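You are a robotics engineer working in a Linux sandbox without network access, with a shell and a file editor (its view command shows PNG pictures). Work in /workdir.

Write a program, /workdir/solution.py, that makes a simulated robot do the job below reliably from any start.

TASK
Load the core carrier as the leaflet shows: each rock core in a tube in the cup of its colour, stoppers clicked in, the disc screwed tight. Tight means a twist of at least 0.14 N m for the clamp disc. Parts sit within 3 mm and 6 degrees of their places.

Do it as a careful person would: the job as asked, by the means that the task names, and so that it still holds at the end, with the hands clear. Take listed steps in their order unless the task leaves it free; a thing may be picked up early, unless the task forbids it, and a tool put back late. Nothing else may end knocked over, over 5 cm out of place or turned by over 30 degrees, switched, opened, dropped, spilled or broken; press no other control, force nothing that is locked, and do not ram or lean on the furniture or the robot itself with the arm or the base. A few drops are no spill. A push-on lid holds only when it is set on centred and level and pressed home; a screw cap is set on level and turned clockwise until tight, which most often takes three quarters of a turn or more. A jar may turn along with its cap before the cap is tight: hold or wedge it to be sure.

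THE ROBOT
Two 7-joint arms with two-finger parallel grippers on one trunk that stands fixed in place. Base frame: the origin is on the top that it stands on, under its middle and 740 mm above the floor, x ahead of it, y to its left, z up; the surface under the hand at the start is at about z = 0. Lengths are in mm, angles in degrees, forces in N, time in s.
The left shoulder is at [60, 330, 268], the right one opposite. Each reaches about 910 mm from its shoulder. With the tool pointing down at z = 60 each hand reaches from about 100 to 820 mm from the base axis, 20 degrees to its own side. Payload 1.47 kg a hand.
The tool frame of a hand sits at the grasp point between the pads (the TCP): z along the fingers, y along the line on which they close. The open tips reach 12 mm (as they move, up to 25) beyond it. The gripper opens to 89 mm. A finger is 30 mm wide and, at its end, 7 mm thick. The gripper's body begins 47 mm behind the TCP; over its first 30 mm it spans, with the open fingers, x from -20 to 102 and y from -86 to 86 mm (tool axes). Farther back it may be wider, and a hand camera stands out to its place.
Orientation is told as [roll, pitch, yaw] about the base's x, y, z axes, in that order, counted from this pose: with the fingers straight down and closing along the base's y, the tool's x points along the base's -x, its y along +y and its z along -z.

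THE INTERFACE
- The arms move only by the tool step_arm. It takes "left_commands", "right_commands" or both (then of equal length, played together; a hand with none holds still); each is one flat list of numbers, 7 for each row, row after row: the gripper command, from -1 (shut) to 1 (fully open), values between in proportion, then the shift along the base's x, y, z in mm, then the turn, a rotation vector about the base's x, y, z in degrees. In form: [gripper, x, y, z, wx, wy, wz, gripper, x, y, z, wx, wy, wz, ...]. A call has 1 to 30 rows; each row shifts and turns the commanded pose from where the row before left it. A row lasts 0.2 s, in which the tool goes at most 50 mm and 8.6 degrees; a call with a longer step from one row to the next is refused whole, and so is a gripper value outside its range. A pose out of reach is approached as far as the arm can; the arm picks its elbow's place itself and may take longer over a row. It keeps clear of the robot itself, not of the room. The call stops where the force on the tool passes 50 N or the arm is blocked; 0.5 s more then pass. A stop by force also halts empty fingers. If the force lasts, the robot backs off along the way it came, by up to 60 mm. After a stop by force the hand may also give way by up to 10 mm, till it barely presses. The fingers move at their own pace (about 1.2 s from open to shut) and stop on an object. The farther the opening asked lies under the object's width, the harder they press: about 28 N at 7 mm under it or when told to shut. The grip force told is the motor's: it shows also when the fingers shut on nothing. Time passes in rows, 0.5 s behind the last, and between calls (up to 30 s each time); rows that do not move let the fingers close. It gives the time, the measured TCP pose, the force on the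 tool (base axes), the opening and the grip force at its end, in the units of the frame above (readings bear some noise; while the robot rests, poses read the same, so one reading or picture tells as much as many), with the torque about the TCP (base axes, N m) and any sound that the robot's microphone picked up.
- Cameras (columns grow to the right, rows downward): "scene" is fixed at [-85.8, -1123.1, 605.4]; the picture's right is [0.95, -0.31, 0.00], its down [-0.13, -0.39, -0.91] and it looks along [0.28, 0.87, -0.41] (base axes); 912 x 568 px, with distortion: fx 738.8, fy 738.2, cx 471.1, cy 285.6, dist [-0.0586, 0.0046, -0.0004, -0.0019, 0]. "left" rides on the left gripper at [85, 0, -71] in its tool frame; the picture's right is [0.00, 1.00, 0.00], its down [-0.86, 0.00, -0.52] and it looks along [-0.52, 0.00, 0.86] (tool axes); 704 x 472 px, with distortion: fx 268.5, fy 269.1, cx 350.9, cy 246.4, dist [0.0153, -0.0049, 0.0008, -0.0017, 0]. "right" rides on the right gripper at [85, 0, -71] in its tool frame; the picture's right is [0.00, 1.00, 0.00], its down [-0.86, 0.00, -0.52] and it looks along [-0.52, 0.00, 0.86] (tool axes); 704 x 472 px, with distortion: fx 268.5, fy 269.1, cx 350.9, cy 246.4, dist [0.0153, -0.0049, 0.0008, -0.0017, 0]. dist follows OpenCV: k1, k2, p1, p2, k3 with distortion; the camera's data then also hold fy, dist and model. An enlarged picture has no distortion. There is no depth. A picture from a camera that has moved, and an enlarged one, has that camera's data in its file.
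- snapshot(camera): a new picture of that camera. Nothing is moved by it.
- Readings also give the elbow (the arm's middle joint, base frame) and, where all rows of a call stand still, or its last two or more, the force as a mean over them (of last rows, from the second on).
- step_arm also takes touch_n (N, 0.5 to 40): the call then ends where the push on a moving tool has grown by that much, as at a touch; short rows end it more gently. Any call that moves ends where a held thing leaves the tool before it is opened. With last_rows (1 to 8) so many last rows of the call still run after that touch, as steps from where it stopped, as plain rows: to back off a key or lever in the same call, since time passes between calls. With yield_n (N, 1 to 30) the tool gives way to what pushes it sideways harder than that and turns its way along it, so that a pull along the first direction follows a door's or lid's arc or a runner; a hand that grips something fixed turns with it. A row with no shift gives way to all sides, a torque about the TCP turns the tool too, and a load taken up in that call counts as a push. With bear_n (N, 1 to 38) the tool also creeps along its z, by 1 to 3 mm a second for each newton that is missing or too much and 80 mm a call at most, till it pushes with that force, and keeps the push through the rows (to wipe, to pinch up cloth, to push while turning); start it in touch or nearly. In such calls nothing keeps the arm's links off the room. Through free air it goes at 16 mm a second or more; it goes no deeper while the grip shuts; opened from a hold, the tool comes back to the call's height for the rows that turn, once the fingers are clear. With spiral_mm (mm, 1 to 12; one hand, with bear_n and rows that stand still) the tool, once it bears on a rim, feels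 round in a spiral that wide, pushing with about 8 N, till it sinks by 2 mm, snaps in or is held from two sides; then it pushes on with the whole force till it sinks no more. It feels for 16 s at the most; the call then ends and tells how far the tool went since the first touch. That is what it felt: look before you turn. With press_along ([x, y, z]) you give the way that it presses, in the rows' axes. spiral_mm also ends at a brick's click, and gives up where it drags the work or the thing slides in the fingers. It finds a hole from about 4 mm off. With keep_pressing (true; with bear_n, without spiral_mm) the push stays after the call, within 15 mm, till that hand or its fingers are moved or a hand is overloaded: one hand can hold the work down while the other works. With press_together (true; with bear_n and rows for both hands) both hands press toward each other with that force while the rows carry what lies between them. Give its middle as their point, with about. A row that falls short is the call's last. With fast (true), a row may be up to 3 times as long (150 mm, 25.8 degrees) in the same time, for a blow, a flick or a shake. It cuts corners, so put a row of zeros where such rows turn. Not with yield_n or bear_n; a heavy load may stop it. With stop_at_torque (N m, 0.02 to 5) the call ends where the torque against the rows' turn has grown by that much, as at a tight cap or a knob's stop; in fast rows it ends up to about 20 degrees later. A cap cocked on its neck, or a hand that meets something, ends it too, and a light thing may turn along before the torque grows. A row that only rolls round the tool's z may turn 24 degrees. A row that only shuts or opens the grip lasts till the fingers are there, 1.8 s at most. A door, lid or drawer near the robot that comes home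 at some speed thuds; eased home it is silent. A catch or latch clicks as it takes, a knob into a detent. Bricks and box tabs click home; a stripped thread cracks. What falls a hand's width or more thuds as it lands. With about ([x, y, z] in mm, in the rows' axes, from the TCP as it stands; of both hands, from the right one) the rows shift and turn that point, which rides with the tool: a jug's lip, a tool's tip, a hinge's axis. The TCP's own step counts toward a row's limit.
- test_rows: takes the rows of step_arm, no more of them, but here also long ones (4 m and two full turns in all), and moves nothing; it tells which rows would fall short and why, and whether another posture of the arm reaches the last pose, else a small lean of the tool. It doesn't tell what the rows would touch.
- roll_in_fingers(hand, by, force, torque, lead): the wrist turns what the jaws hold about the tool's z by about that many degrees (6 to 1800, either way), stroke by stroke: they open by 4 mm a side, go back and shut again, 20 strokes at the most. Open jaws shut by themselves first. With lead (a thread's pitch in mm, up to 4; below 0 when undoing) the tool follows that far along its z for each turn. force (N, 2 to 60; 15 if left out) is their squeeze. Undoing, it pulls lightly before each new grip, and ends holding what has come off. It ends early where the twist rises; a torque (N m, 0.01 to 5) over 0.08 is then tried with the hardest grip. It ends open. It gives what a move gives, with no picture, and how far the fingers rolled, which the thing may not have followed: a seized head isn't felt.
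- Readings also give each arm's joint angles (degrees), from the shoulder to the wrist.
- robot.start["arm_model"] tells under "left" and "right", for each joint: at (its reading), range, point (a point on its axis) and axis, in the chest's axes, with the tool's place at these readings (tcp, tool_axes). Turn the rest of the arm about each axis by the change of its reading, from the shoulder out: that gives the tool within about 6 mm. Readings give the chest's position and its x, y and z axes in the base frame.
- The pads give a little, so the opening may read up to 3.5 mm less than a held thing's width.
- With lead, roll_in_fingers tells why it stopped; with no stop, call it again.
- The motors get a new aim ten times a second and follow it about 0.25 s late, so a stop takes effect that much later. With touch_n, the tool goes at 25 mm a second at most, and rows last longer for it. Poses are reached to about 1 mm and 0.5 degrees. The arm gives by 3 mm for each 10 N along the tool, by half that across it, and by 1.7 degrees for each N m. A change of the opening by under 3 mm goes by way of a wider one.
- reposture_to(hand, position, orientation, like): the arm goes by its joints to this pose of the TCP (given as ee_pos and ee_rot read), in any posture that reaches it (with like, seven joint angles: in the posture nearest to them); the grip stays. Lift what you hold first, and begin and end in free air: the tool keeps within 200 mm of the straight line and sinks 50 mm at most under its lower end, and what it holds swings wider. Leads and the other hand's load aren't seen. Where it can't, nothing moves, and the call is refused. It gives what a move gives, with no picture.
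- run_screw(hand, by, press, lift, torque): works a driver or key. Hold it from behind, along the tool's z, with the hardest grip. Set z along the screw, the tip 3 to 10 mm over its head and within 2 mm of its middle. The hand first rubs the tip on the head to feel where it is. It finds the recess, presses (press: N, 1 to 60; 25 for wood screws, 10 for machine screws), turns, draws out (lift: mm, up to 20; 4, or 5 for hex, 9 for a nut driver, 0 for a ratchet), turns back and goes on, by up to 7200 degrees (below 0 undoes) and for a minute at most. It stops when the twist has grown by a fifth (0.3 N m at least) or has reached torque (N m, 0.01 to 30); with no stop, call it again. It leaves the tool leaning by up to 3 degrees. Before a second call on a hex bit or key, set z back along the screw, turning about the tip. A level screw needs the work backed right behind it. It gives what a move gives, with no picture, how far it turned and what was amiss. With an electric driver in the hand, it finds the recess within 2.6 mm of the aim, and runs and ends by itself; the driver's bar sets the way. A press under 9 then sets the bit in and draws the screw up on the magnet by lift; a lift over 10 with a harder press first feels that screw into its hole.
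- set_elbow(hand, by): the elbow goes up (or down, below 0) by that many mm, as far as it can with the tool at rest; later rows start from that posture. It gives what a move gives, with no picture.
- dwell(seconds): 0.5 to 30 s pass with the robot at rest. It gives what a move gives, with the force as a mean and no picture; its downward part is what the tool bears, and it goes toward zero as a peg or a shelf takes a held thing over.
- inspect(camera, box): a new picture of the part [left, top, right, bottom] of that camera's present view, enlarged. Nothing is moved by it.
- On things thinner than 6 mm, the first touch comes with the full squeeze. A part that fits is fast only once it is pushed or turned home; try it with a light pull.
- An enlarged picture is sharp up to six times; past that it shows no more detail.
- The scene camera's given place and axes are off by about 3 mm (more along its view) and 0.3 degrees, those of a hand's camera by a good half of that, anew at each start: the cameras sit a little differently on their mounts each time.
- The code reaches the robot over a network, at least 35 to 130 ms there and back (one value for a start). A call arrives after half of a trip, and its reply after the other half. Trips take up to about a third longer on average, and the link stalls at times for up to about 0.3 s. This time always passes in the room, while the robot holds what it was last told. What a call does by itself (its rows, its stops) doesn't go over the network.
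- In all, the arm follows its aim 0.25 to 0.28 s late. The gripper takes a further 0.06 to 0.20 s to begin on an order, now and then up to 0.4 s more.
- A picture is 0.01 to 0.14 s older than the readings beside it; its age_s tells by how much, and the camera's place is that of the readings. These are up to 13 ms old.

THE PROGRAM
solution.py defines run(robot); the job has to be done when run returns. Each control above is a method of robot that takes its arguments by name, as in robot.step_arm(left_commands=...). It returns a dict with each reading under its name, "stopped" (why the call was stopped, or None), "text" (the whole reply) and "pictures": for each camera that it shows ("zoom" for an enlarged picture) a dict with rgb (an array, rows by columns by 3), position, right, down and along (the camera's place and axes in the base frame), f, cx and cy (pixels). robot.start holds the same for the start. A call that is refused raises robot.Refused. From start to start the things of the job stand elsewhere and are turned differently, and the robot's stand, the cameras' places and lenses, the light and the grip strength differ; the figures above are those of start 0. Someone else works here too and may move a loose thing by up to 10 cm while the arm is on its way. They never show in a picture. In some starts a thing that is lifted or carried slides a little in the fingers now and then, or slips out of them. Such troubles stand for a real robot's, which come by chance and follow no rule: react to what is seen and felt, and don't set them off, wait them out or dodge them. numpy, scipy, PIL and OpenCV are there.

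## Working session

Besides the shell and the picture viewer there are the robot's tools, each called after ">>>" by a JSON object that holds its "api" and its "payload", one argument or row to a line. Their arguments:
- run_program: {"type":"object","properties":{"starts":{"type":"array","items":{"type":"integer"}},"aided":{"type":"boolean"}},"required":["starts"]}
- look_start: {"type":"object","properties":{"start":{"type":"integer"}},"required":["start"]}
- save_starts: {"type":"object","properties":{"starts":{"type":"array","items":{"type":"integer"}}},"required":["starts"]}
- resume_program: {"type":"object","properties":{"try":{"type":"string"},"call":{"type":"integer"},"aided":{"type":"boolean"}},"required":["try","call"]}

Start 0 reads:
time_s: 0.0
left_ee_pos: [379.0, 98.9, 365.1]
left_ee_rot: [0.0, 0.0, 0.0]
left_ft_force: [-0.3, -0.9, -0.4]
left_torque: [-0.01, 0.02, 0.04]
left_opening: 89.0
left_gripper_force: 0.1
left_joint angles: [48.7, -16.3, -10.7, 110.8, -3.0, 85.2, -141.2]
left_elbow: [46.6, 360.7, 563.3]
right_ee_pos: [388.6, -251.5, 306.6]
right_ee_rot: [0.0, -0.1, 0.0]
right_ft_force: [0.0, 1.7, 0.0]
right_torque: [-0.05, -0.02, 0.0]
right_opening: 88.7
right_gripper_force: 0.1
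right_joint angles: [74.0, -42.7, -43.3, 128.5, -27.8, 85.9, -138.6]
right_elbow: [47.6, -503.6, 507.1]
chest position: [-0.1, 0.0, 268.0]
chest axes: [[1.0, 0.0004, 0.0], [-0.0004, 1.0, 0.0], [0.0, 0.0, 1.0]]
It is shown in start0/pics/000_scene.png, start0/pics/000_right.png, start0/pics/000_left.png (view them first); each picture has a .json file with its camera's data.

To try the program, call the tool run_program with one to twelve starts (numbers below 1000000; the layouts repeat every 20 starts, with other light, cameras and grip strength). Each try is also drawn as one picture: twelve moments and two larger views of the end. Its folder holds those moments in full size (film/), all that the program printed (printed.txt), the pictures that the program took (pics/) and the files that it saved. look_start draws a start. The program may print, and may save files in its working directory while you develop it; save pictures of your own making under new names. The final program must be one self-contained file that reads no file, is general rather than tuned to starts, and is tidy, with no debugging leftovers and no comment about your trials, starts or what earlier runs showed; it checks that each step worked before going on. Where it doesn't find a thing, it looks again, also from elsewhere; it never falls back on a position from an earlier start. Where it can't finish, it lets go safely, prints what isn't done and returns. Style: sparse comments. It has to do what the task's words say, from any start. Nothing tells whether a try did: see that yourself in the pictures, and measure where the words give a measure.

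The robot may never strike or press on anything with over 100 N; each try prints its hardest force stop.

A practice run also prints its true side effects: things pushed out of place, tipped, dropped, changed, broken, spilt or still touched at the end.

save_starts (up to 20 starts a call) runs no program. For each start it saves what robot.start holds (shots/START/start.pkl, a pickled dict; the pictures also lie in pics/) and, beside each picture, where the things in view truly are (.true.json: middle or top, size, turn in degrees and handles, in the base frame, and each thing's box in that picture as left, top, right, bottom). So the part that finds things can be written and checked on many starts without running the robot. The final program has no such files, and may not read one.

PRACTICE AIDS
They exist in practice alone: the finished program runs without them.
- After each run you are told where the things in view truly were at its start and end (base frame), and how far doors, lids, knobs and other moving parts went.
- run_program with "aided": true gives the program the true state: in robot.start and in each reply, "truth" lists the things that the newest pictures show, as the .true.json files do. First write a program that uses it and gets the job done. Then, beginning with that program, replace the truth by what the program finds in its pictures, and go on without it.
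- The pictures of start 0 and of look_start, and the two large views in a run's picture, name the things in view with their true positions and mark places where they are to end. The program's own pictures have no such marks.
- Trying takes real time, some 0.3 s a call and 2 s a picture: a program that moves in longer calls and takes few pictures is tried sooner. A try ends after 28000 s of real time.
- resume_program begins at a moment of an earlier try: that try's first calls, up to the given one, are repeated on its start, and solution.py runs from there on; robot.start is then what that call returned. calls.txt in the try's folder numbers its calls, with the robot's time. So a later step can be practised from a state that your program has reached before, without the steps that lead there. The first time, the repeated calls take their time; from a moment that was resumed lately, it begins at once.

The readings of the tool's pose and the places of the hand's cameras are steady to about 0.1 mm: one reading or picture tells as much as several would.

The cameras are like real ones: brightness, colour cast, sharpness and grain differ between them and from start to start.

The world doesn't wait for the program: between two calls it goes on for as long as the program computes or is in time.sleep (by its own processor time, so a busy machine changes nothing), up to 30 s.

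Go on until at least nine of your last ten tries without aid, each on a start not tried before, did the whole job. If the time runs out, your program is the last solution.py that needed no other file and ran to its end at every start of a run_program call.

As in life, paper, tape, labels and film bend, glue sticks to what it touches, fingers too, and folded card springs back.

```bash
cd /workdir; ls -laR . | head -50; nproc; free -g; python3 --version; pip list 2>/dev/null
```

```text
.:
total 16
drwxr-xr-x  4 agent agent 4096 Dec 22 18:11 .
drwxr-xr-x 22 root  root  4096 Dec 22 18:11 ..
drwxr-xr-x  2 agent agent 4096 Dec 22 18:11 pics
drwxr-xr-x  3 agent agent 4096 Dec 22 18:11 start0

./pics:
total 8
drwxr-xr-x 2 agent agent 4096 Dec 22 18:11 .
drwxr-xr-x 4 agent agent 4096 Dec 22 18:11 ..

./start0:
total 12
drwxr-xr-x 3 agent agent 4096 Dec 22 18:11 .
drwxr-xr-x 4 agent agent 4096 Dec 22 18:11 ..
drwxr-xr-x 2 agent agent 4096 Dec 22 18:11 pics

./start0/pics:
total 1428
drwxr-xr-x 2 agent agent   4096 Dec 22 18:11 .
drwxr-xr-x 3 agent agent   4096 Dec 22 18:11 ..
-rw-r--r-- 1 agent agent    269 Jan  1  1970 000_left.json
-rw-r--r-- 1 agent agent 422296 Jan  1  1970 000_left.png
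-rw-r--r-- 1 agent agent    270 Jan  1  1970 000_right.json
-rw-r--r-- 1 agent agent 403094 Jan  1  1970 000_right.png
-rw-r--r-- 1 agent agent    275 Jan  1  1970 000_scene.json
-rw-r--r-- 1 agent agent 608475 Jan  1  1970 000_scene.png
2
               total        used        free      shared  buff/cache   available
Mem:               3           0           3           0           0           3
Swap:              0           0           0
Python 3.13.15
```

View /workdir/start0/pics/000_scene.png

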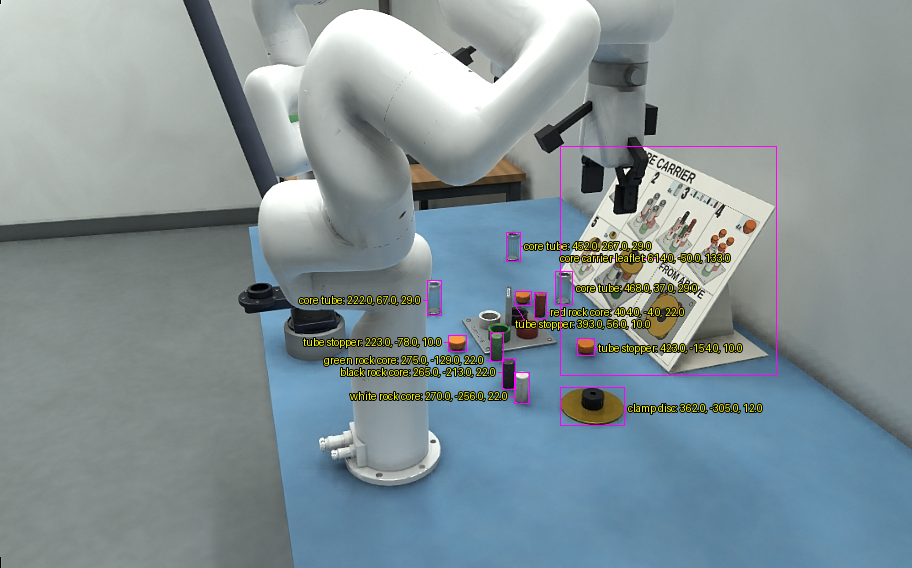

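View /workdir/start0/pics/000_right.png

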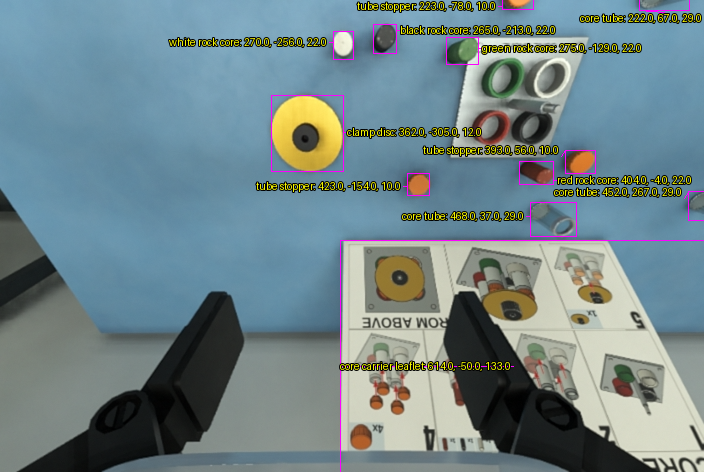

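View /workdir/start0/pics/000_left.png

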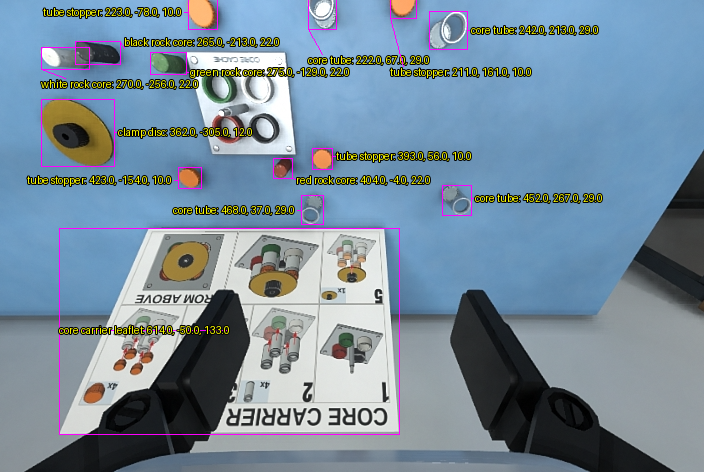

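```bash
cd /workdir; cat start0/pics/*.json; python3 -c "
import numpy, scipy, cv2, PIL; print(numpy.__version__, scipy.__version__, cv2.__version__, PIL.__version__)"; python3 -c "import matplotlib"
```

```text
{"position": [293.6, 98.8, 435.2], "right": [-0.0003, 1.0, 0.0006], "down": [0.8553, -0.0001, 0.518], "along": [0.518, 0.0007, -0.8553], "f": 268.5, "cx": 350.9, "cy": 246.4, "fy": 269.1, "dist": [0.0153, -0.0049, 0.0008, -0.0017, 0], "model": "radial", "age_s": 0.033}{"position": [303.0, -251.4, 377.4], "right": [0.0002, 1.0, -0.0003], "down": [0.8549, 0.0, 0.5187], "along": [0.5186, -0.0004, -0.8549], "f": 268.5, "cx": 350.9, "cy": 246.4, "fy": 269.1, "dist": [0.0153, -0.0049, 0.0008, -0.0017, 0], "model": "radial", "age_s": 0.039}{"position": [-85.8, -1123.1, 605.4], "right": [0.9517, -0.307, 0.0], "down": [-0.126, -0.3907, -0.9118], "along": [0.2799, 0.8678, -0.4105], "f": 738.8, "cx": 471.1, "cy": 285.6, "fy": 738.2, "dist": [-0.0586, 0.0046, -0.0004, -0.0019, 0], "model": "radial", "age_s": 0.049}2.3.5 1.16.1 4.12.0 12.3.0Traceback (most recent call last):
  File "<string>", line 1, in <module>
    import matplotlib
ModuleNotFoundError: No module named 'matplotlib'
```

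>>> {"api": "save_starts", "payload": {
  "starts": [0,1,2,3,4,5,6,7,8,9,10,11,12,13,14,15,16,17,18,19]
}}

```text
shots/0: start.pkl, pics/000_scene.true.json, pics/000_right.true.json, pics/000_left.true.json
shots/1: start.pkl, pics/000_scene.true.json, pics/000_right.true.json, pics/000_left.true.json
shots/2: start.pkl, pics/000_scene.true.json, pics/000_right.true.json, pics/000_left.true.json
shots/3: start.pkl, pics/000_scene.true.json, pics/000_right.true.json, pics/000_left.true.json
shots/4: start.pkl, pics/000_scene.true.json, pics/000_right.true.json, pics/000_left.true.json
shots/5: start.pkl, pics/000_scene.true.json, pics/000_right.true.json, pics/000_left.true.json
shots/6: start.pkl, pics/000_scene.true.json, pics/000_right.true.json, pics/000_left.true.json
shots/7: start.pkl, pics/000_scene.true.json, pics/000_right.true.json, pics/000_left.true.json
shots/8: start.pkl, pics/000_scene.true.json, pics/000_right.true.json, pics/000_left.true.json
shots/9: start.pkl, pics/000_scene.true.json, pics/000_right.true.json, pics/000_left.true.json
shots/10: start.pkl, pics/000_scene.true.json, pics/000_right.true.json, pics/000_left.true.json
shots/11: start.pkl, pics/000_scene.true.json, pics/000_right.true.json, pics/000_left.true.json
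shots/12: start.pkl, pics/000_scene.true.json, pics/000_right.true.json, pics/000_left.true.json
shots/13: start.pkl, pics/000_scene.true.json, pics/000_right.true.json, pics/000_left.true.json
shots/14: start.pkl, pics/000_scene.true.json, pics/000_right.true.json, pics/000_left.true.json
shots/15: start.pkl, pics/000_scene.true.json, pics/000_right.true.json, pics/000_left.true.json
shots/16: start.pkl, pics/000_scene.true.json, pics/000_right.true.json, pics/000_left.true.json
shots/17: start.pkl, pics/000_scene.true.json, pics/000_right.true.json, pics/000_left.true.json
shots/18: start.pkl, pics/000_scene.true.json, pics/000_right.true.json, pics/000_left.true.json
shots/19: start.pkl, pics/000_scene.true.json, pics/000_right.true.json, pics/000_left.true.json
```

```bash
cd /workdir; ls -la shots/0 shots/0/pics; cat shots/0/pics/000_left.true.json; echo; cat shots/0/pics/000_scene.true.json; python3 -c "
import pickle, numpy as np
d=pickle.load(open('shots/0/start.pkl','rb'))
def show(d,ind=0):
    for k,v in d.items():
        if isinstance(v,dict):
            print(' '*ind+k+':'); show(v,ind+2)
        elif isinstance(v,np.ndarray): print(' '*ind+k, v.shape, v.dtype)
        else: print(' '*ind+k, repr(v))
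show(d)
"
```

```text
shots/0:
total 3484
drwxr-xr-x  3 agent agent    4096 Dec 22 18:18 .
drwxr-xr-x 22 agent agent    4096 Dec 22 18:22 ..
drwxr-xr-x  2 agent agent    4096 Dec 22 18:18 pics
-rw-r--r--  1 agent agent 3552706 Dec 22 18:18 start.pkl

shots/0/pics:
total 1444
drwxr-xr-x 2 agent agent   4096 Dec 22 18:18 .
drwxr-xr-x 3 agent agent   4096 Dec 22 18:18 ..
-rw-r--r-- 1 agent agent    269 Jan  1  1970 000_left.json
-rw-r--r-- 1 agent agent 417422 Jan  1  1970 000_left.png
-rw-r--r-- 1 agent agent   2353 Jan  1  1970 000_left.true.json
-rw-r--r-- 1 agent agent    270 Jan  1  1970 000_right.json
-rw-r--r-- 1 agent agent 400937 Jan  1  1970 000_right.png
-rw-r--r-- 1 agent agent   2303 Jan  1  1970 000_right.true.json
-rw-r--r-- 1 agent agent    275 Jan  1  1970 000_scene.json
-rw-r--r-- 1 agent agent 623491 Jan  1  1970 000_scene.png
-rw-r--r-- 1 agent agent   2315 Jan  1  1970 000_scene.true.json
{"time_s": 0.0, "things": [{"name": "core tube", "centre": [242.0, 213.0, 29.0], "size": [28.0, 28.0, 58.0], "yaw": 106.0, "tilt": 0, "foot_top_z": [0.0, 58.0], "box": [429, 11, 467, 49]}, {"name": "red rock core", "centre": [404.0, -4.0, 22.0], "size": [20.0, 20.0, 44.0], "yaw": 14.0, "tilt": 0, "foot_top_z": [0.0, 44.0], "box": [273, 158, 292, 178]}, {"name": "core tube", "centre": [468.0, 37.0, 29.0], "size": [28.0, 28.0, 58.0], "yaw": 140.0, "tilt": 0, "foot_top_z": [0.0, 58.0], "box": [301, 195, 323, 224]}, {"name": "black rock core", "centre": [265.0, -213.0, 22.0], "size": [20.0, 20.0, 44.0], "yaw": 125.0, "tilt": 0, "foot_top_z": [0.0, 44.0], "box": [75, 41, 120, 64]}, {"name": "core tube", "centre": [452.0, 267.0, 29.0], "size": [28.0, 28.0, 58.0], "yaw": -48.0, "tilt": 0, "foot_top_z": [0.0, 58.0], "box": [442, 185, 471, 215]}, {"name": "white rock core", "centre":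 [270.0, -256.0, 22.0], "size": [20.0, 20.0, 44.0], "yaw": 45.0, "tilt": 0, "foot_top_z": [0.0, 44.0], "box": [41, 47, 89, 69]}, {"name": "core tube", "centre": [222.0, 67.0, 29.0], "size": [28.0, 28.0, 58.0], "yaw": -47.0, "tilt": 0, "foot_top_z": [0.0, 58.0], "box": [308, -3, 336, 29]}, {"name": "green rock core", "centre": [275.0, -129.0, 22.0], "size": [20.0, 20.0, 44.0], "yaw": 121.0, "tilt": 0, "foot_top_z": [0.0, 44.0], "box": [150, 52, 186, 74]}, {"name": "tube stopper", "centre": [211.0, 161.0, 10.0], "size": [29.0, 29.0, 19.0], "yaw": 31.0, "tilt": 0, "foot_top_z": [0.0, 19.0], "box": [390, -3, 416, 18]}, {"name": "tube stopper", "centre": [393.0, 56.0, 10.0], "size": [29.0, 29.0, 19.0], "yaw": -133.0, "tilt": 0, "foot_top_z": [0.0, 19.0], "box": [312, 148, 332, 169]}, {"name": "tube stopper", "centre": [223.0, -78.0, 10.0], "size": [29.0, 29.0, 19.0], "yaw": -105.0, "tilt": 0, "foot_top_z": [0.0, 19.0], "box": [188, -4, 217, 29]}, {"name": "tube stopper", "centre": [423.0, -154.0, 10.0], "size": [29.0, 29.0, 19.0], "yaw": -44.0, "tilt": 0, "foot_top_z": [0.0, 19.0], "box": [178, 167, 201, 188]}, {"name": "clamp disc", "centre": [362.0, -305.0, 12.0], "size": [92.0, 92.0, 24.0], "yaw": 81.0, "tilt": 0, "foot_top_z": [0.0, 24.0], "box": [41, 99, 114, 166]}, {"name": "core carrier leaflet", "centre": [614.0, -50.0, 133.0], "size": [420.0, 193.0, 265.0], "yaw": -90.0, "tilt": 0, "foot_top_z": [0.0, 265.0], "box": [59, 228, 399, 434]}]}
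{"time_s": 0.0, "things": [{"name": "core tube", "centre": [242.0, 213.0, 29.0], "size": [28.0, 28.0, 58.0], "yaw": 106.0, "tilt": 0, "foot_top_z": [0.0, 58.0]}, {"name": "red rock core", "centre": [404.0, -4.0, 22.0], "size": [20.0, 20.0, 44.0], "yaw": 14.0, "tilt": 0, "foot_top_z": [0.0, 44.0], "box": [534, 292, 546, 318]}, {"name": "core tube", "centre": [468.0, 37.0, 29.0], "size": [28.0, 28.0, 58.0], "yaw": 140.0, "tilt": 0, "foot_top_z": [0.0, 58.0], "box": [555, 271, 572, 304]}, {"name": "black rock core", "centre": [265.0, -213.0, 22.0], "size": [20.0, 20.0, 44.0], "yaw": 125.0, "tilt": 0, "foot_top_z": [0.0, 44.0], "box": [502, 358, 515, 389]}, {"name": "core tube", "centre": [452.0, 267.0, 29.0], "size": [28.0, 28.0, 58.0], "yaw": -48.0, "tilt": 0, "foot_top_z": [0.0, 58.0], "box": [506, 232, 520, 261]}, {"name": "white rock core", "centre": [270.0, -256.0, 22.0], "size": [20.0, 20.0, 44.0], "yaw": 45.0, "tilt": 0, "foot_top_z": [0.0, 44.0], "box": [514, 372, 529, 403]}, {"name": "core tube", "centre": [222.0, 67.0, 29.0], "size": [28.0, 28.0, 58.0], "yaw": -47.0, "tilt": 0, "foot_top_z": [0.0, 58.0], "box": [427, 280, 441, 315]}, {"name": "green rock core", "centre": [275.0, -129.0, 22.0], "size": [20.0, 20.0, 44.0], "yaw": 121.0, "tilt": 0, "foot_top_z": [0.0, 44.0], "box": [490, 332, 503, 361]}, {"name": "tube stopper", "centre": [211.0, 161.0, 10.0], "size": [29.0, 29.0, 19.0], "yaw": 31.0, "tilt": 0, "foot_top_z": [0.0, 19.0]}, {"name": "tube stopper", "centre": [393.0, 56.0, 10.0], "size": [29.0, 29.0, 19.0], "yaw": -133.0, "tilt": 0, "foot_top_z": [0.0, 19.0], "box": [515, 291, 531, 305]}, {"name": "tube stopper", "centre": [223.0, -78.0, 10.0], "size": [29.0, 29.0, 19.0], "yaw": -105.0, "tilt": 0, "foot_top_z": [0.0, 19.0], "box": [448, 335, 466, 351]},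 {"name": "tube stopper", "centre": [423.0, -154.0, 10.0], "size": [29.0, 29.0, 19.0], "yaw": -44.0, "tilt": 0, "foot_top_z": [0.0, 19.0], "box": [577, 338, 594, 355]}, {"name": "clamp disc", "centre": [362.0, -305.0, 12.0], "size": [92.0, 92.0, 24.0], "yaw": 81.0, "tilt": 0, "foot_top_z": [0.0, 24.0], "box": [560, 387, 624, 425]}, {"name": "core carrier leaflet", "centre": [614.0, -50.0, 133.0], "size": [420.0, 193.0, 265.0], "yaw": -90.0, "tilt": 0, "foot_top_z": [0.0, 265.0], "box": [560, 146, 776, 375]}]}stopped None
text 'time_s: 0.0\nleft_ee_pos: [379.0, 98.9, 365.1]\nleft_ee_rot: [0.0, 0.0, 0.0]\nleft_ft_force: [-0.3, -0.9, -0.4]\nleft_torque: [-0.01, 0.02, 0.04]\nleft_opening: 89.0\nleft_gripper_force: 0.1\nleft_joint angles: [48.7, -16.3, -10.7, 110.8, -3.0, 85.2, -141.2]\nleft_elbow: [46.6, 360.7, 563.3]\nright_ee_pos: [388.6, -251.5, 306.6]\nright_ee_rot: [0.0, -0.1, 0.0]\nright_ft_force: [0.0, 1.7, 0.0]\nright_torque: [-0.05, -0.02, 0.0]\nright_opening: 88.7\nright_gripper_force: 0.1\nright_joint angles: [74.0, -42.7, -43.3, 128.5, -27.8, 85.9, -138.6]\nright_elbow: [47.6, -503.6, 507.1]\nchest position: [-0.1, 0.0, 268.0]\nchest axes: [[1.0, 0.0004, 0.0], [-0.0004, 1.0, 0.0], [0.0, 0.0, 1.0]]'
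time_s 0.0
left_ee_pos [379.0, 98.9, 365.1]
left_ee_rot [0.0, 0.0, 0.0]
left_ft_force [-0.3, -0.9, -0.4]
left_torque [-0.01, 0.02, 0.04]
left_opening 89.0
left_gripper_force 0.1
left_joint angles [48.7, -16.3, -10.7, 110.8, -3.0, 85.2, -141.2]
left_elbow [46.6, 360.7, 563.3]
right_ee_pos [388.6, -251.5, 306.6]
right_ee_rot [0.0, -0.1, 0.0]
right_ft_force [0.0, 1.7, 0.0]
right_torque [-0.05, -0.02, 0.0]
right_opening 88.7
right_gripper_force 0.1
right_joint angles [74.0, -42.7, -43.3, 128.5, -27.8, 85.9, -138.6]
right_elbow [47.6, -503.6, 507.1]
chest position [-0.1, 0.0, 268.0]
chest axes [[1.0, 0.0004, 0.0], [-0.0004, 1.0, 0.0], [0.0, 0.0, 1.0]]
pictures:
  scene:
    position (3,) float64
    right (3,) float64
    down (3,) float64
    along (3,) float64
    f 738.8
    cx 471.1
    cy 285.6
    fy 738.2
    dist (5,) float64
    model 'radial'
    age_s 0.049
    rgb (568, 912, 3) uint8
  right:
    position (3,) float64
    right (3,) float64
    down (3,) float64
    along (3,) float64
    f 268.5
    cx 350.9
    cy 246.4
    fy 269.1
    dist (5,) float64
    model 'radial'
    age_s 0.039
    rgb (472, 704, 3) uint8
  left:
    position (3,) float64
    right (3,) float64
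    down (3,) float64
    along (3,) float64
    f 268.5
    cx 350.9
    cy 246.4
    fy 269.1
    dist (5,) float64
    model 'radial'
    age_s 0.033
    rgb (472, 704, 3) uint8
arm_model:
  left:
    at [48.74, -16.26, -10.65, 110.85, -3.0, 85.16, -141.22]
    range [[-175.0, 175.0], [-116.0, 118.0], [-175.0, 175.0], [-3.0, 181.0], [-175.0, 175.0], [-95.0, 178.0], [-175.0, 175.0]]
    point [[60.0, 330.0, 0.0], [60.0, 330.0, 0.0], [5.9, 391.7, 281.3], [45.9, 360.8, 295.8], [319.6, 146.2, 343.9], [319.6, 146.2, 343.9], [378.9, 98.7, 246.9]]
    axis [[0.0, 0.0, -1.0], [0.7517, 0.6595, 0.0], [0.1847, -0.2105, -0.96], [0.6217, 0.7815, -0.0518], [-0.777, 0.6238, 0.0845], [0.626, 0.7798, 0.0003], [-0.0002, -0.0003, 1.0]]
    slides [False, False, False, False, False, False, False]
    tcp [378.9, 98.7, 97.1]
    tool_axes [[-1.0, -0.0004, -0.0001], [-0.0004, 1.0, 0.0003], [0.0002, 0.0003, -1.0]]
  right:
    at [73.99, -42.7, -43.28, 128.47, -27.84, 85.93, -138.56]
    range [[-175.0, 175.0], [-116.0, 118.0], [-175.0, 175.0], [-3.0, 181.0], [-175.0, 175.0], [-95.0, 178.0], [-175.0, 175.0]]
    point [[60.0, -330.0, 0.0], [60.0, -330.0, 0.0], [5.2, -521.0, 215.4], [47.6, -503.9, 241.3], [331.2, -301.7, 285.5], [331.2, -301.7, 285.5], [388.3, -251.4, 188.5]]
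    axis [[0.0, 0.0, 1.0], [-0.9612, 0.2757, 0.0], [-0.187, -0.6519, 0.7349], [-0.5609, 0.685, 0.4649], [0.7478, 0.6602, -0.0706], [-0.6619, 0.7496, -0.001], [0.0009, -0.0005, -1.0]]
    slides [False, False, False, False, False, False, False]
    tcp [388.4, -251.5, 38.7]
    tool_axes [[-1.0, -0.0001, -0.0009], [-0.0001, 1.0, -0.0005], [0.0009, -0.0005, -1.0]]
```

```bash
cd /workdir; python3 -c "
import json,glob,pickle
for s in range(20):
    th={}
    for c in ['scene','left','right']:
        for t in json.load(open(f'shots/{s}/pics/000_{c}.true.json'))['things']:
            th[(t['name'],tuple(t['centre']))]=t
    d=pickle.load(open(f'shots/{s}/start.pkl','rb'))
    print(s, d['left_ee_pos'], d['left_ee_rot'], d['right_ee_pos'],d['right_ee_rot'], d['chest position'], d['arm_model']['left']['point'][0], d['pictures']['scene']['position'], d['pictures']['left']['f'],d['pictures']['left']['rgb'].shape)
    for k in sorted(th): print('   ',k[0],k[1],th[k]['size'],th[k]['yaw'],th[k]['foot_top_z'])
" > all_truth.txt; head -64 all_truth.txt; grep -v '^ ' all_truth.txt; awk '/^ /' all_truth.txt | sed -E 's/\(.*\) (\[[^]]*\]).*(\[[^]]*\])/\1 \2/' | sort | uniq -c
python3 -c "
from PIL import Image
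for c,(w,h) in [('scene',(456,284)),('left',(469,315)),('right',(469,315))]:
    im=Image.new('RGB',(w*4,h*5))
    for s in range(20):
        im.paste(Image.open(f'shots/{s}/pics/000_{c}.png').resize((w,h),Image.LANCZOS),((s%4)*w,(s//4)*h))
    im.save(f'pics/all_{c}.png')
"
```

```text
0 [379.0, 98.9, 365.1] [0.0, 0.0, 0.0] [388.6, -251.5, 306.6] [0.0, -0.1, 0.0] [-0.1, 0.0, 268.0] [60.0, 330.0, 0.0] [  -85.8 -1123.1   605.4] 268.5 (472, 704, 3)
    black rock core (265.0, -213.0, 22.0) [20.0, 20.0, 44.0] 125.0 [0.0, 44.0]
    clamp disc (362.0, -305.0, 12.0) [92.0, 92.0, 24.0] 81.0 [0.0, 24.0]
    core carrier leaflet (614.0, -50.0, 133.0) [420.0, 193.0, 265.0] -90.0 [0.0, 265.0]
    core tube (222.0, 67.0, 29.0) [28.0, 28.0, 58.0] -47.0 [0.0, 58.0]
    core tube (242.0, 213.0, 29.0) [28.0, 28.0, 58.0] 106.0 [0.0, 58.0]
    core tube (452.0, 267.0, 29.0) [28.0, 28.0, 58.0] -48.0 [0.0, 58.0]
    core tube (468.0, 37.0, 29.0) [28.0, 28.0, 58.0] 140.0 [0.0, 58.0]
    green rock core (275.0, -129.0, 22.0) [20.0, 20.0, 44.0] 121.0 [0.0, 44.0]
    red rock core (404.0, -4.0, 22.0) [20.0, 20.0, 44.0] 14.0 [0.0, 44.0]
    tube stopper (211.0, 161.0, 10.0) [29.0, 29.0, 19.0] 31.0 [0.0, 19.0]
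    tube stopper (223.0, -78.0, 10.0) [29.0, 29.0, 19.0] -105.0 [0.0, 19.0]
    tube stopper (393.0, 56.0, 10.0) [29.0, 29.0, 19.0] -133.0 [0.0, 19.0]
    tube stopper (423.0, -154.0, 10.0) [29.0, 29.0, 19.0] -44.0 [0.0, 19.0]
    white rock core (270.0, -256.0, 22.0) [20.0, 20.0, 44.0] 45.0 [0.0, 44.0]
1 [463.0, 2.3, 300.3] [0.0, 0.0, 0.0] [505.6, -432.9, 297.2] [0.0, 0.0, 0.0] [0.0, 0.1, 268.0] [60.0, 330.0, 0.0] [ -81.1 -117.8 1079.3] 268.5 (472, 704, 3)
    black rock core (358.0, -170.0, 22.0) [20.0, 20.0, 44.0] -143.0 [0.0, 44.0]
    clamp disc (511.0, -319.0, 12.0) [92.0, 92.0, 24.0] 54.0 [0.0, 24.0]
    core carrier leaflet (604.0, -17.0, 133.0) [420.0, 193.0, 265.0] -89.0 [0.0, 265.0]
    core tube (164.0, -71.0, 29.0) [28.0, 28.0, 58.0] -167.0 [0.0, 58.0]
    core tube (246.0, -3.0, 29.0) [28.0, 28.0, 58.0] 34.0 [0.0, 58.0]
    core tube (413.0, -14.0, 29.0) [28.0, 28.0, 58.0] -92.0 [0.0, 58.0]
    core tube (441.0, -80.0, 29.0) [28.0, 28.0, 58.0] -16.0 [0.0, 58.0]
    green rock core (51.0, -90.0, 22.0) [20.0, 20.0, 44.0] -103.0 [0.0, 44.0]
    red rock core (245.0, -183.0, 22.0) [20.0, 20.0, 44.0] -169.0 [0.0, 44.0]
    tube stopper (89.0, 102.0, 10.0) [29.0, 29.0, 19.0] 41.0 [0.0, 19.0]
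    tube stopper (151.0, 0.0, 10.0) [29.0, 29.0, 19.0] -174.0 [0.0, 19.0]
    tube stopper (282.0, 126.0, 10.0) [29.0, 29.0, 19.0] -64.0 [0.0, 19.0]
    tube stopper (458.0, -168.0, 10.0) [29.0, 29.0, 19.0] 141.0 [0.0, 19.0]
    white rock core (402.0, 29.0, 22.0) [20.0, 20.0, 44.0] 111.0 [0.0, 44.0]
2 [388.7, 47.7, 285.8] [0.0, 0.0, 0.0] [273.4, -668.7, 312.9] [0.0, 0.0, 0.0] [0.0, -0.1, 268.1] [60.0, 330.0, 0.0] [  23.6 -324.3 1126.6] 268.5 (472, 704, 3)
    black rock core (268.0, -162.0, 22.0) [20.0, 20.0, 44.0] 17.0 [0.0, 44.0]
    clamp disc (311.0, -331.0, 12.0) [92.0, 92.0, 24.0] -46.0 [0.0, 24.0]
    core carrier leaflet (614.0, -50.0, 133.0) [420.0, 193.0, 265.0] -90.0 [0.0, 265.0]
    core tube (94.0, 48.0, 29.0) [28.0, 28.0, 58.0] -25.0 [0.0, 58.0]
    core tube (147.0, -96.0, 29.0) [28.0, 28.0, 58.0] -82.0 [0.0, 58.0]
    core tube (368.0, 53.0, 29.0) [28.0, 28.0, 58.0] 104.0 [0.0, 58.0]
    core tube (422.0, 23.0, 29.0) [28.0, 28.0, 58.0] 122.0 [0.0, 58.0]
    green rock core (223.0, -44.0, 22.0) [20.0, 20.0, 44.0] 19.0 [0.0, 44.0]
    red rock core (448.0, -220.0, 22.0) [20.0, 20.0, 44.0] 123.0 [0.0, 44.0]
    tube stopper (268.0, 217.0, 10.0) [29.0, 29.0, 19.0] 138.0 [0.0, 19.0]
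    tube stopper (277.0, 48.0, 10.0) [29.0, 29.0, 19.0] -122.0 [0.0, 19.0]
    tube stopper (407.0, 106.0, 10.0) [29.0, 29.0, 19.0] -75.0 [0.0, 19.0]
    tube stopper (485.0, 40.0, 10.0) [29.0, 29.0, 19.0] 100.0 [0.0, 19.0]
    white rock core (448.0, -133.0, 22.0) [20.0, 20.0, 44.0] -72.0 [0.0, 44.0]
3 [481.7, 120.1, 279.7] [0.0, 0.0, 0.0] [391.4, -246.6, 275.7] [0.0, 0.0, 0.1] [-0.1, -0.1, 267.9] [60.0, 330.0, 0.0] [  14.9  147.7 1029.7] 268.5 (472, 704, 3)
    black rock core (426.0, -235.0, 22.0) [20.0, 20.0, 44.0] 87.0 [0.0, 44.0]
    clamp disc (236.0, -321.0, 12.0) [92.0, 92.0, 24.0] 106.0 [0.0, 24.0]
    core carrier leaflet (564.0, -50.0, 133.0) [420.0, 193.0, 265.0] -90.0 [0.0, 265.0]
    core tube (43.0, -121.0, 29.0) [28.0, 28.0, 58.0] 64.0 [0.0, 58.0]
    core tube (143.0, 175.0, 29.0) [28.0, 28.0, 58.0] -65.0 [0.0, 58.0]
    core tube (230.0, 244.0, 29.0) [28.0, 28.0, 58.0] 25.0 [0.0, 58.0]
    core tube (365.0, 31.0, 29.0) [28.0, 28.0, 58.0] -53.0 [0.0, 58.0]
    green rock core (265.0, -213.0, 22.0) [20.0, 20.0, 44.0] -127.0 [0.0, 44.0]
    red rock core (229.0, -164.0, 22.0) [20.0, 20.0, 44.0] -35.0 [0.0, 44.0]
    tube stopper (190.0, 26.0, 10.0) [29.0, 29.0, 19.0] 40.0 [0.0, 19.0]
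    tube stopper (286.0, 173.0, 10.0) [29.0, 29.0, 19.0] -55.0 [0.0, 19.0]
    tube stopper (309.0, 26.0, 10.0) [29.0, 29.0, 19.0] 154.0 [0.0, 19.0]
    tube stopper (451.0, 238.0, 10.0) [29.0, 29.0, 19.0] 176.0 [0.0, 19.0]
    white rock core (358.0, -32.0, 22.0) [20.0, 20.0, 44.0] 125.0 [0.0, 44.0]
4 [362.9, 287.2, 335.4] [0.0, 0.0, 0.0] [462.0, -24.8, 375.0] [0.0, 0.0, 0.0] [-0.0, 0.1, 268.1] [60.0, 330.0, 0.0] [-219.2 1270.8  536.8] 268.5 (472, 704, 3)
    black rock core (103.0, -103.0, 22.0) [20.0, 20.0, 44.0] 101.0 [0.0, 44.0]
    clamp disc (409.0, -273.0, 12.0) [92.0, 92.0, 24.0] 58.0 [0.0, 24.0]
    core carrier leaflet (611.0, -8.0, 133.0) [420.0, 193.0, 265.0] -89.0 [0.0, 265.0]
0 [379.0, 98.9, 365.1] [0.0, 0.0, 0.0] [388.6, -251.5, 306.6] [0.0, -0.1, 0.0] [-0.1, 0.0, 268.0] [60.0, 330.0, 0.0] [  -85.8 -1123.1   605.4] 268.5 (472, 704, 3)
1 [463.0, 2.3, 300.3] [0.0, 0.0, 0.0] [505.6, -432.9, 297.2] [0.0, 0.0, 0.0] [0.0, 0.1, 268.0] [60.0, 330.0, 0.0] [ -81.1 -117.8 1079.3] 268.5 (472, 704, 3)
2 [388.7, 47.7, 285.8] [0.0, 0.0, 0.0] [273.4, -668.7, 312.9] [0.0, 0.0, 0.0] [0.0, -0.1, 268.1] [60.0, 330.0, 0.0] [  23.6 -324.3 1126.6] 268.5 (472, 704, 3)
3 [481.7, 120.1, 279.7] [0.0, 0.0, 0.0] [391.4, -246.6, 275.7] [0.0, 0.0, 0.1] [-0.1, -0.1, 267.9] [60.0, 330.0, 0.0] [  14.9  147.7 1029.7] 268.5 (472, 704, 3)
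4 [362.9, 287.2, 335.4] [0.0, 0.0, 0.0] [462.0, -24.8, 375.0] [0.0, 0.0, 0.0] [-0.0, 0.1, 268.1] [60.0, 330.0, 0.0] [-219.2 1270.8  536.8] 268.5 (472, 704, 3)
5 [380.4, 92.2, 384.4] [0.0, 0.0, 0.1] [403.4, -227.0, 302.4] [0.0, 0.0, 0.0] [0.1, 0.1, 267.9] [60.0, 330.0, 0.0] [  4.3 839.5 347.2] 268.5 (472, 704, 3)
6 [353.7, 298.4, 363.5] [0.0, 0.0, 0.1] [377.4, -104.4, 292.9] [0.0, 0.0, 0.0] [0.0, -0.1, 267.9] [60.0, 330.0, 0.0] [  42.8 -728.   435.9] 268.5 (472, 704, 3)
7 [325.3, 217.9, 359.8] [0.0, 0.0, 0.0] [377.4, -103.7, 372.1] [0.0, 0.0, 0.0] [0.0, -0.1, 268.1] [60.0, 330.0, 0.0] [-102.7 -116.3 1018.7] 268.5 (472, 704, 3)
8 [462.8, 9.9, 362.7] [0.0, 0.0, 0.0] [463.2, -400.8, 276.3] [0.0, 0.0, 0.0] [0.0, -0.1, 267.9] [60.0, 330.0, 0.0] [ 30.1 995.2 491.6] 268.5 (472, 704, 3)
9 [410.9, 213.0, 314.8] [0.0, 0.0, 0.0] [369.1, -130.4, 321.4] [0.0, 0.0, 0.0] [-0.0, 0.0, 268.0] [60.0, 330.0, 0.0] [  35.5 -842.5  401.2] 268.5 (472, 704, 3)
10 [370.5, 360.6, 300.2] [0.0, 0.0, 0.0] [388.9, -46.3, 328.5] [0.0, 0.0, 0.0] [-0.0, -0.1, 267.9] [60.0, 330.0, 0.0] [ -52.2 -140.7 1054.4] 268.5 (472, 704, 3)
11 [354.5, 533.8, 321.6] [0.0, 0.0, 0.0] [390.4, 31.1, 283.5] [0.0, 0.0, 0.0] [0.0, -0.0, 268.1] [60.0, 330.0, 0.0] [  14.  1062.   371.8] 268.5 (472, 704, 3)
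12 [340.4, 410.3, 337.8] [0.0, 0.0, 0.0] [390.4, -29.3, 285.0] [0.0, 0.1, 0.1] [-0.0, 0.0, 268.1] [60.0, 330.0, 0.0] [ 93.5 928.3 485. ] 268.5 (472, 704, 3)
13 [449.5, 109.8, 284.2] [0.0, 0.0, 0.0] [378.0, -266.5, 342.6] [0.0, 0.0, 0.1] [-0.1, -0.0, 267.8] [60.0, 330.0, 0.0] [ -86.5 -181.6 1016.2] 268.5 (472, 704, 3)
14 [388.2, 52.3, 319.5] [0.0, 0.0, 0.0] [378.3, -344.7, 329.1] [0.0, 0.0, 0.0] [0.0, 0.0, 267.9] [60.0, 330.0, 0.0] [ 98.2 754.9 333.4] 268.5 (472, 704, 3)
15 [454.0, 216.2, 279.4] [0.0, 0.0, 0.0] [437.7, -227.6, 360.9] [0.0, 0.0, 0.0] [0.1, 0.2, 267.8] [60.0, 330.0, 0.0] [ 109.   -31.  1041.4] 268.5 (472, 704, 3)
16 [319.0, -32.4, 379.8] [0.0, 0.0, 0.0] [349.7, -403.6, 328.9] [0.0, 0.0, 0.0] [0.0, -0.2, 268.1] [60.0, 330.0, 0.0] [  -94.3 -1385.9   564.2] 268.5 (472, 704, 3)
17 [359.8, 154.5, 353.6] [0.0, 0.0, 0.1] [376.8, -107.3, 366.8] [0.0, 0.0, 0.0] [0.0, 0.1, 267.8] [60.0, 330.0, 0.0] [ 42.8 845.3 404.8] 268.5 (472, 704, 3)
18 [358.1, 158.0, 381.7] [0.0, 0.0, 0.0] [439.5, -145.0, 292.6] [0.0, 0.0, 0.0] [0.0, -0.2, 268.0] [60.0, 330.0, 0.0] [ -23.5 -142.6 1071.8] 268.5 (472, 704, 3)
19 [462.6, 12.7, 329.8] [0.0, -0.1, 0.1] [338.1, -315.8, 354.8] [0.0, 0.0, 0.0] [-0.0, 0.1, 268.0] [60.0, 330.0, 0.0] [-390.8  403.9  473. ] 268.5 (472, 704, 3)
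     20     black rock core [20.0, 20.0, 44.0] [0.0, 44.0]
     19     clamp disc [92.0, 92.0, 24.0] [0.0, 24.0]
     20     core carrier leaflet [420.0, 193.0, 265.0] [0.0, 265.0]
     79     core tube [28.0, 28.0, 58.0] [0.0, 58.0]
     19     green rock core [20.0, 20.0, 44.0] [0.0, 44.0]
     19     red rock core [20.0, 20.0, 44.0] [0.0, 44.0]
     78     tube stopper [29.0, 29.0, 19.0] [0.0, 19.0]
     18     white rock core [20.0, 20.0, 44.0] [0.0, 44.0]
```

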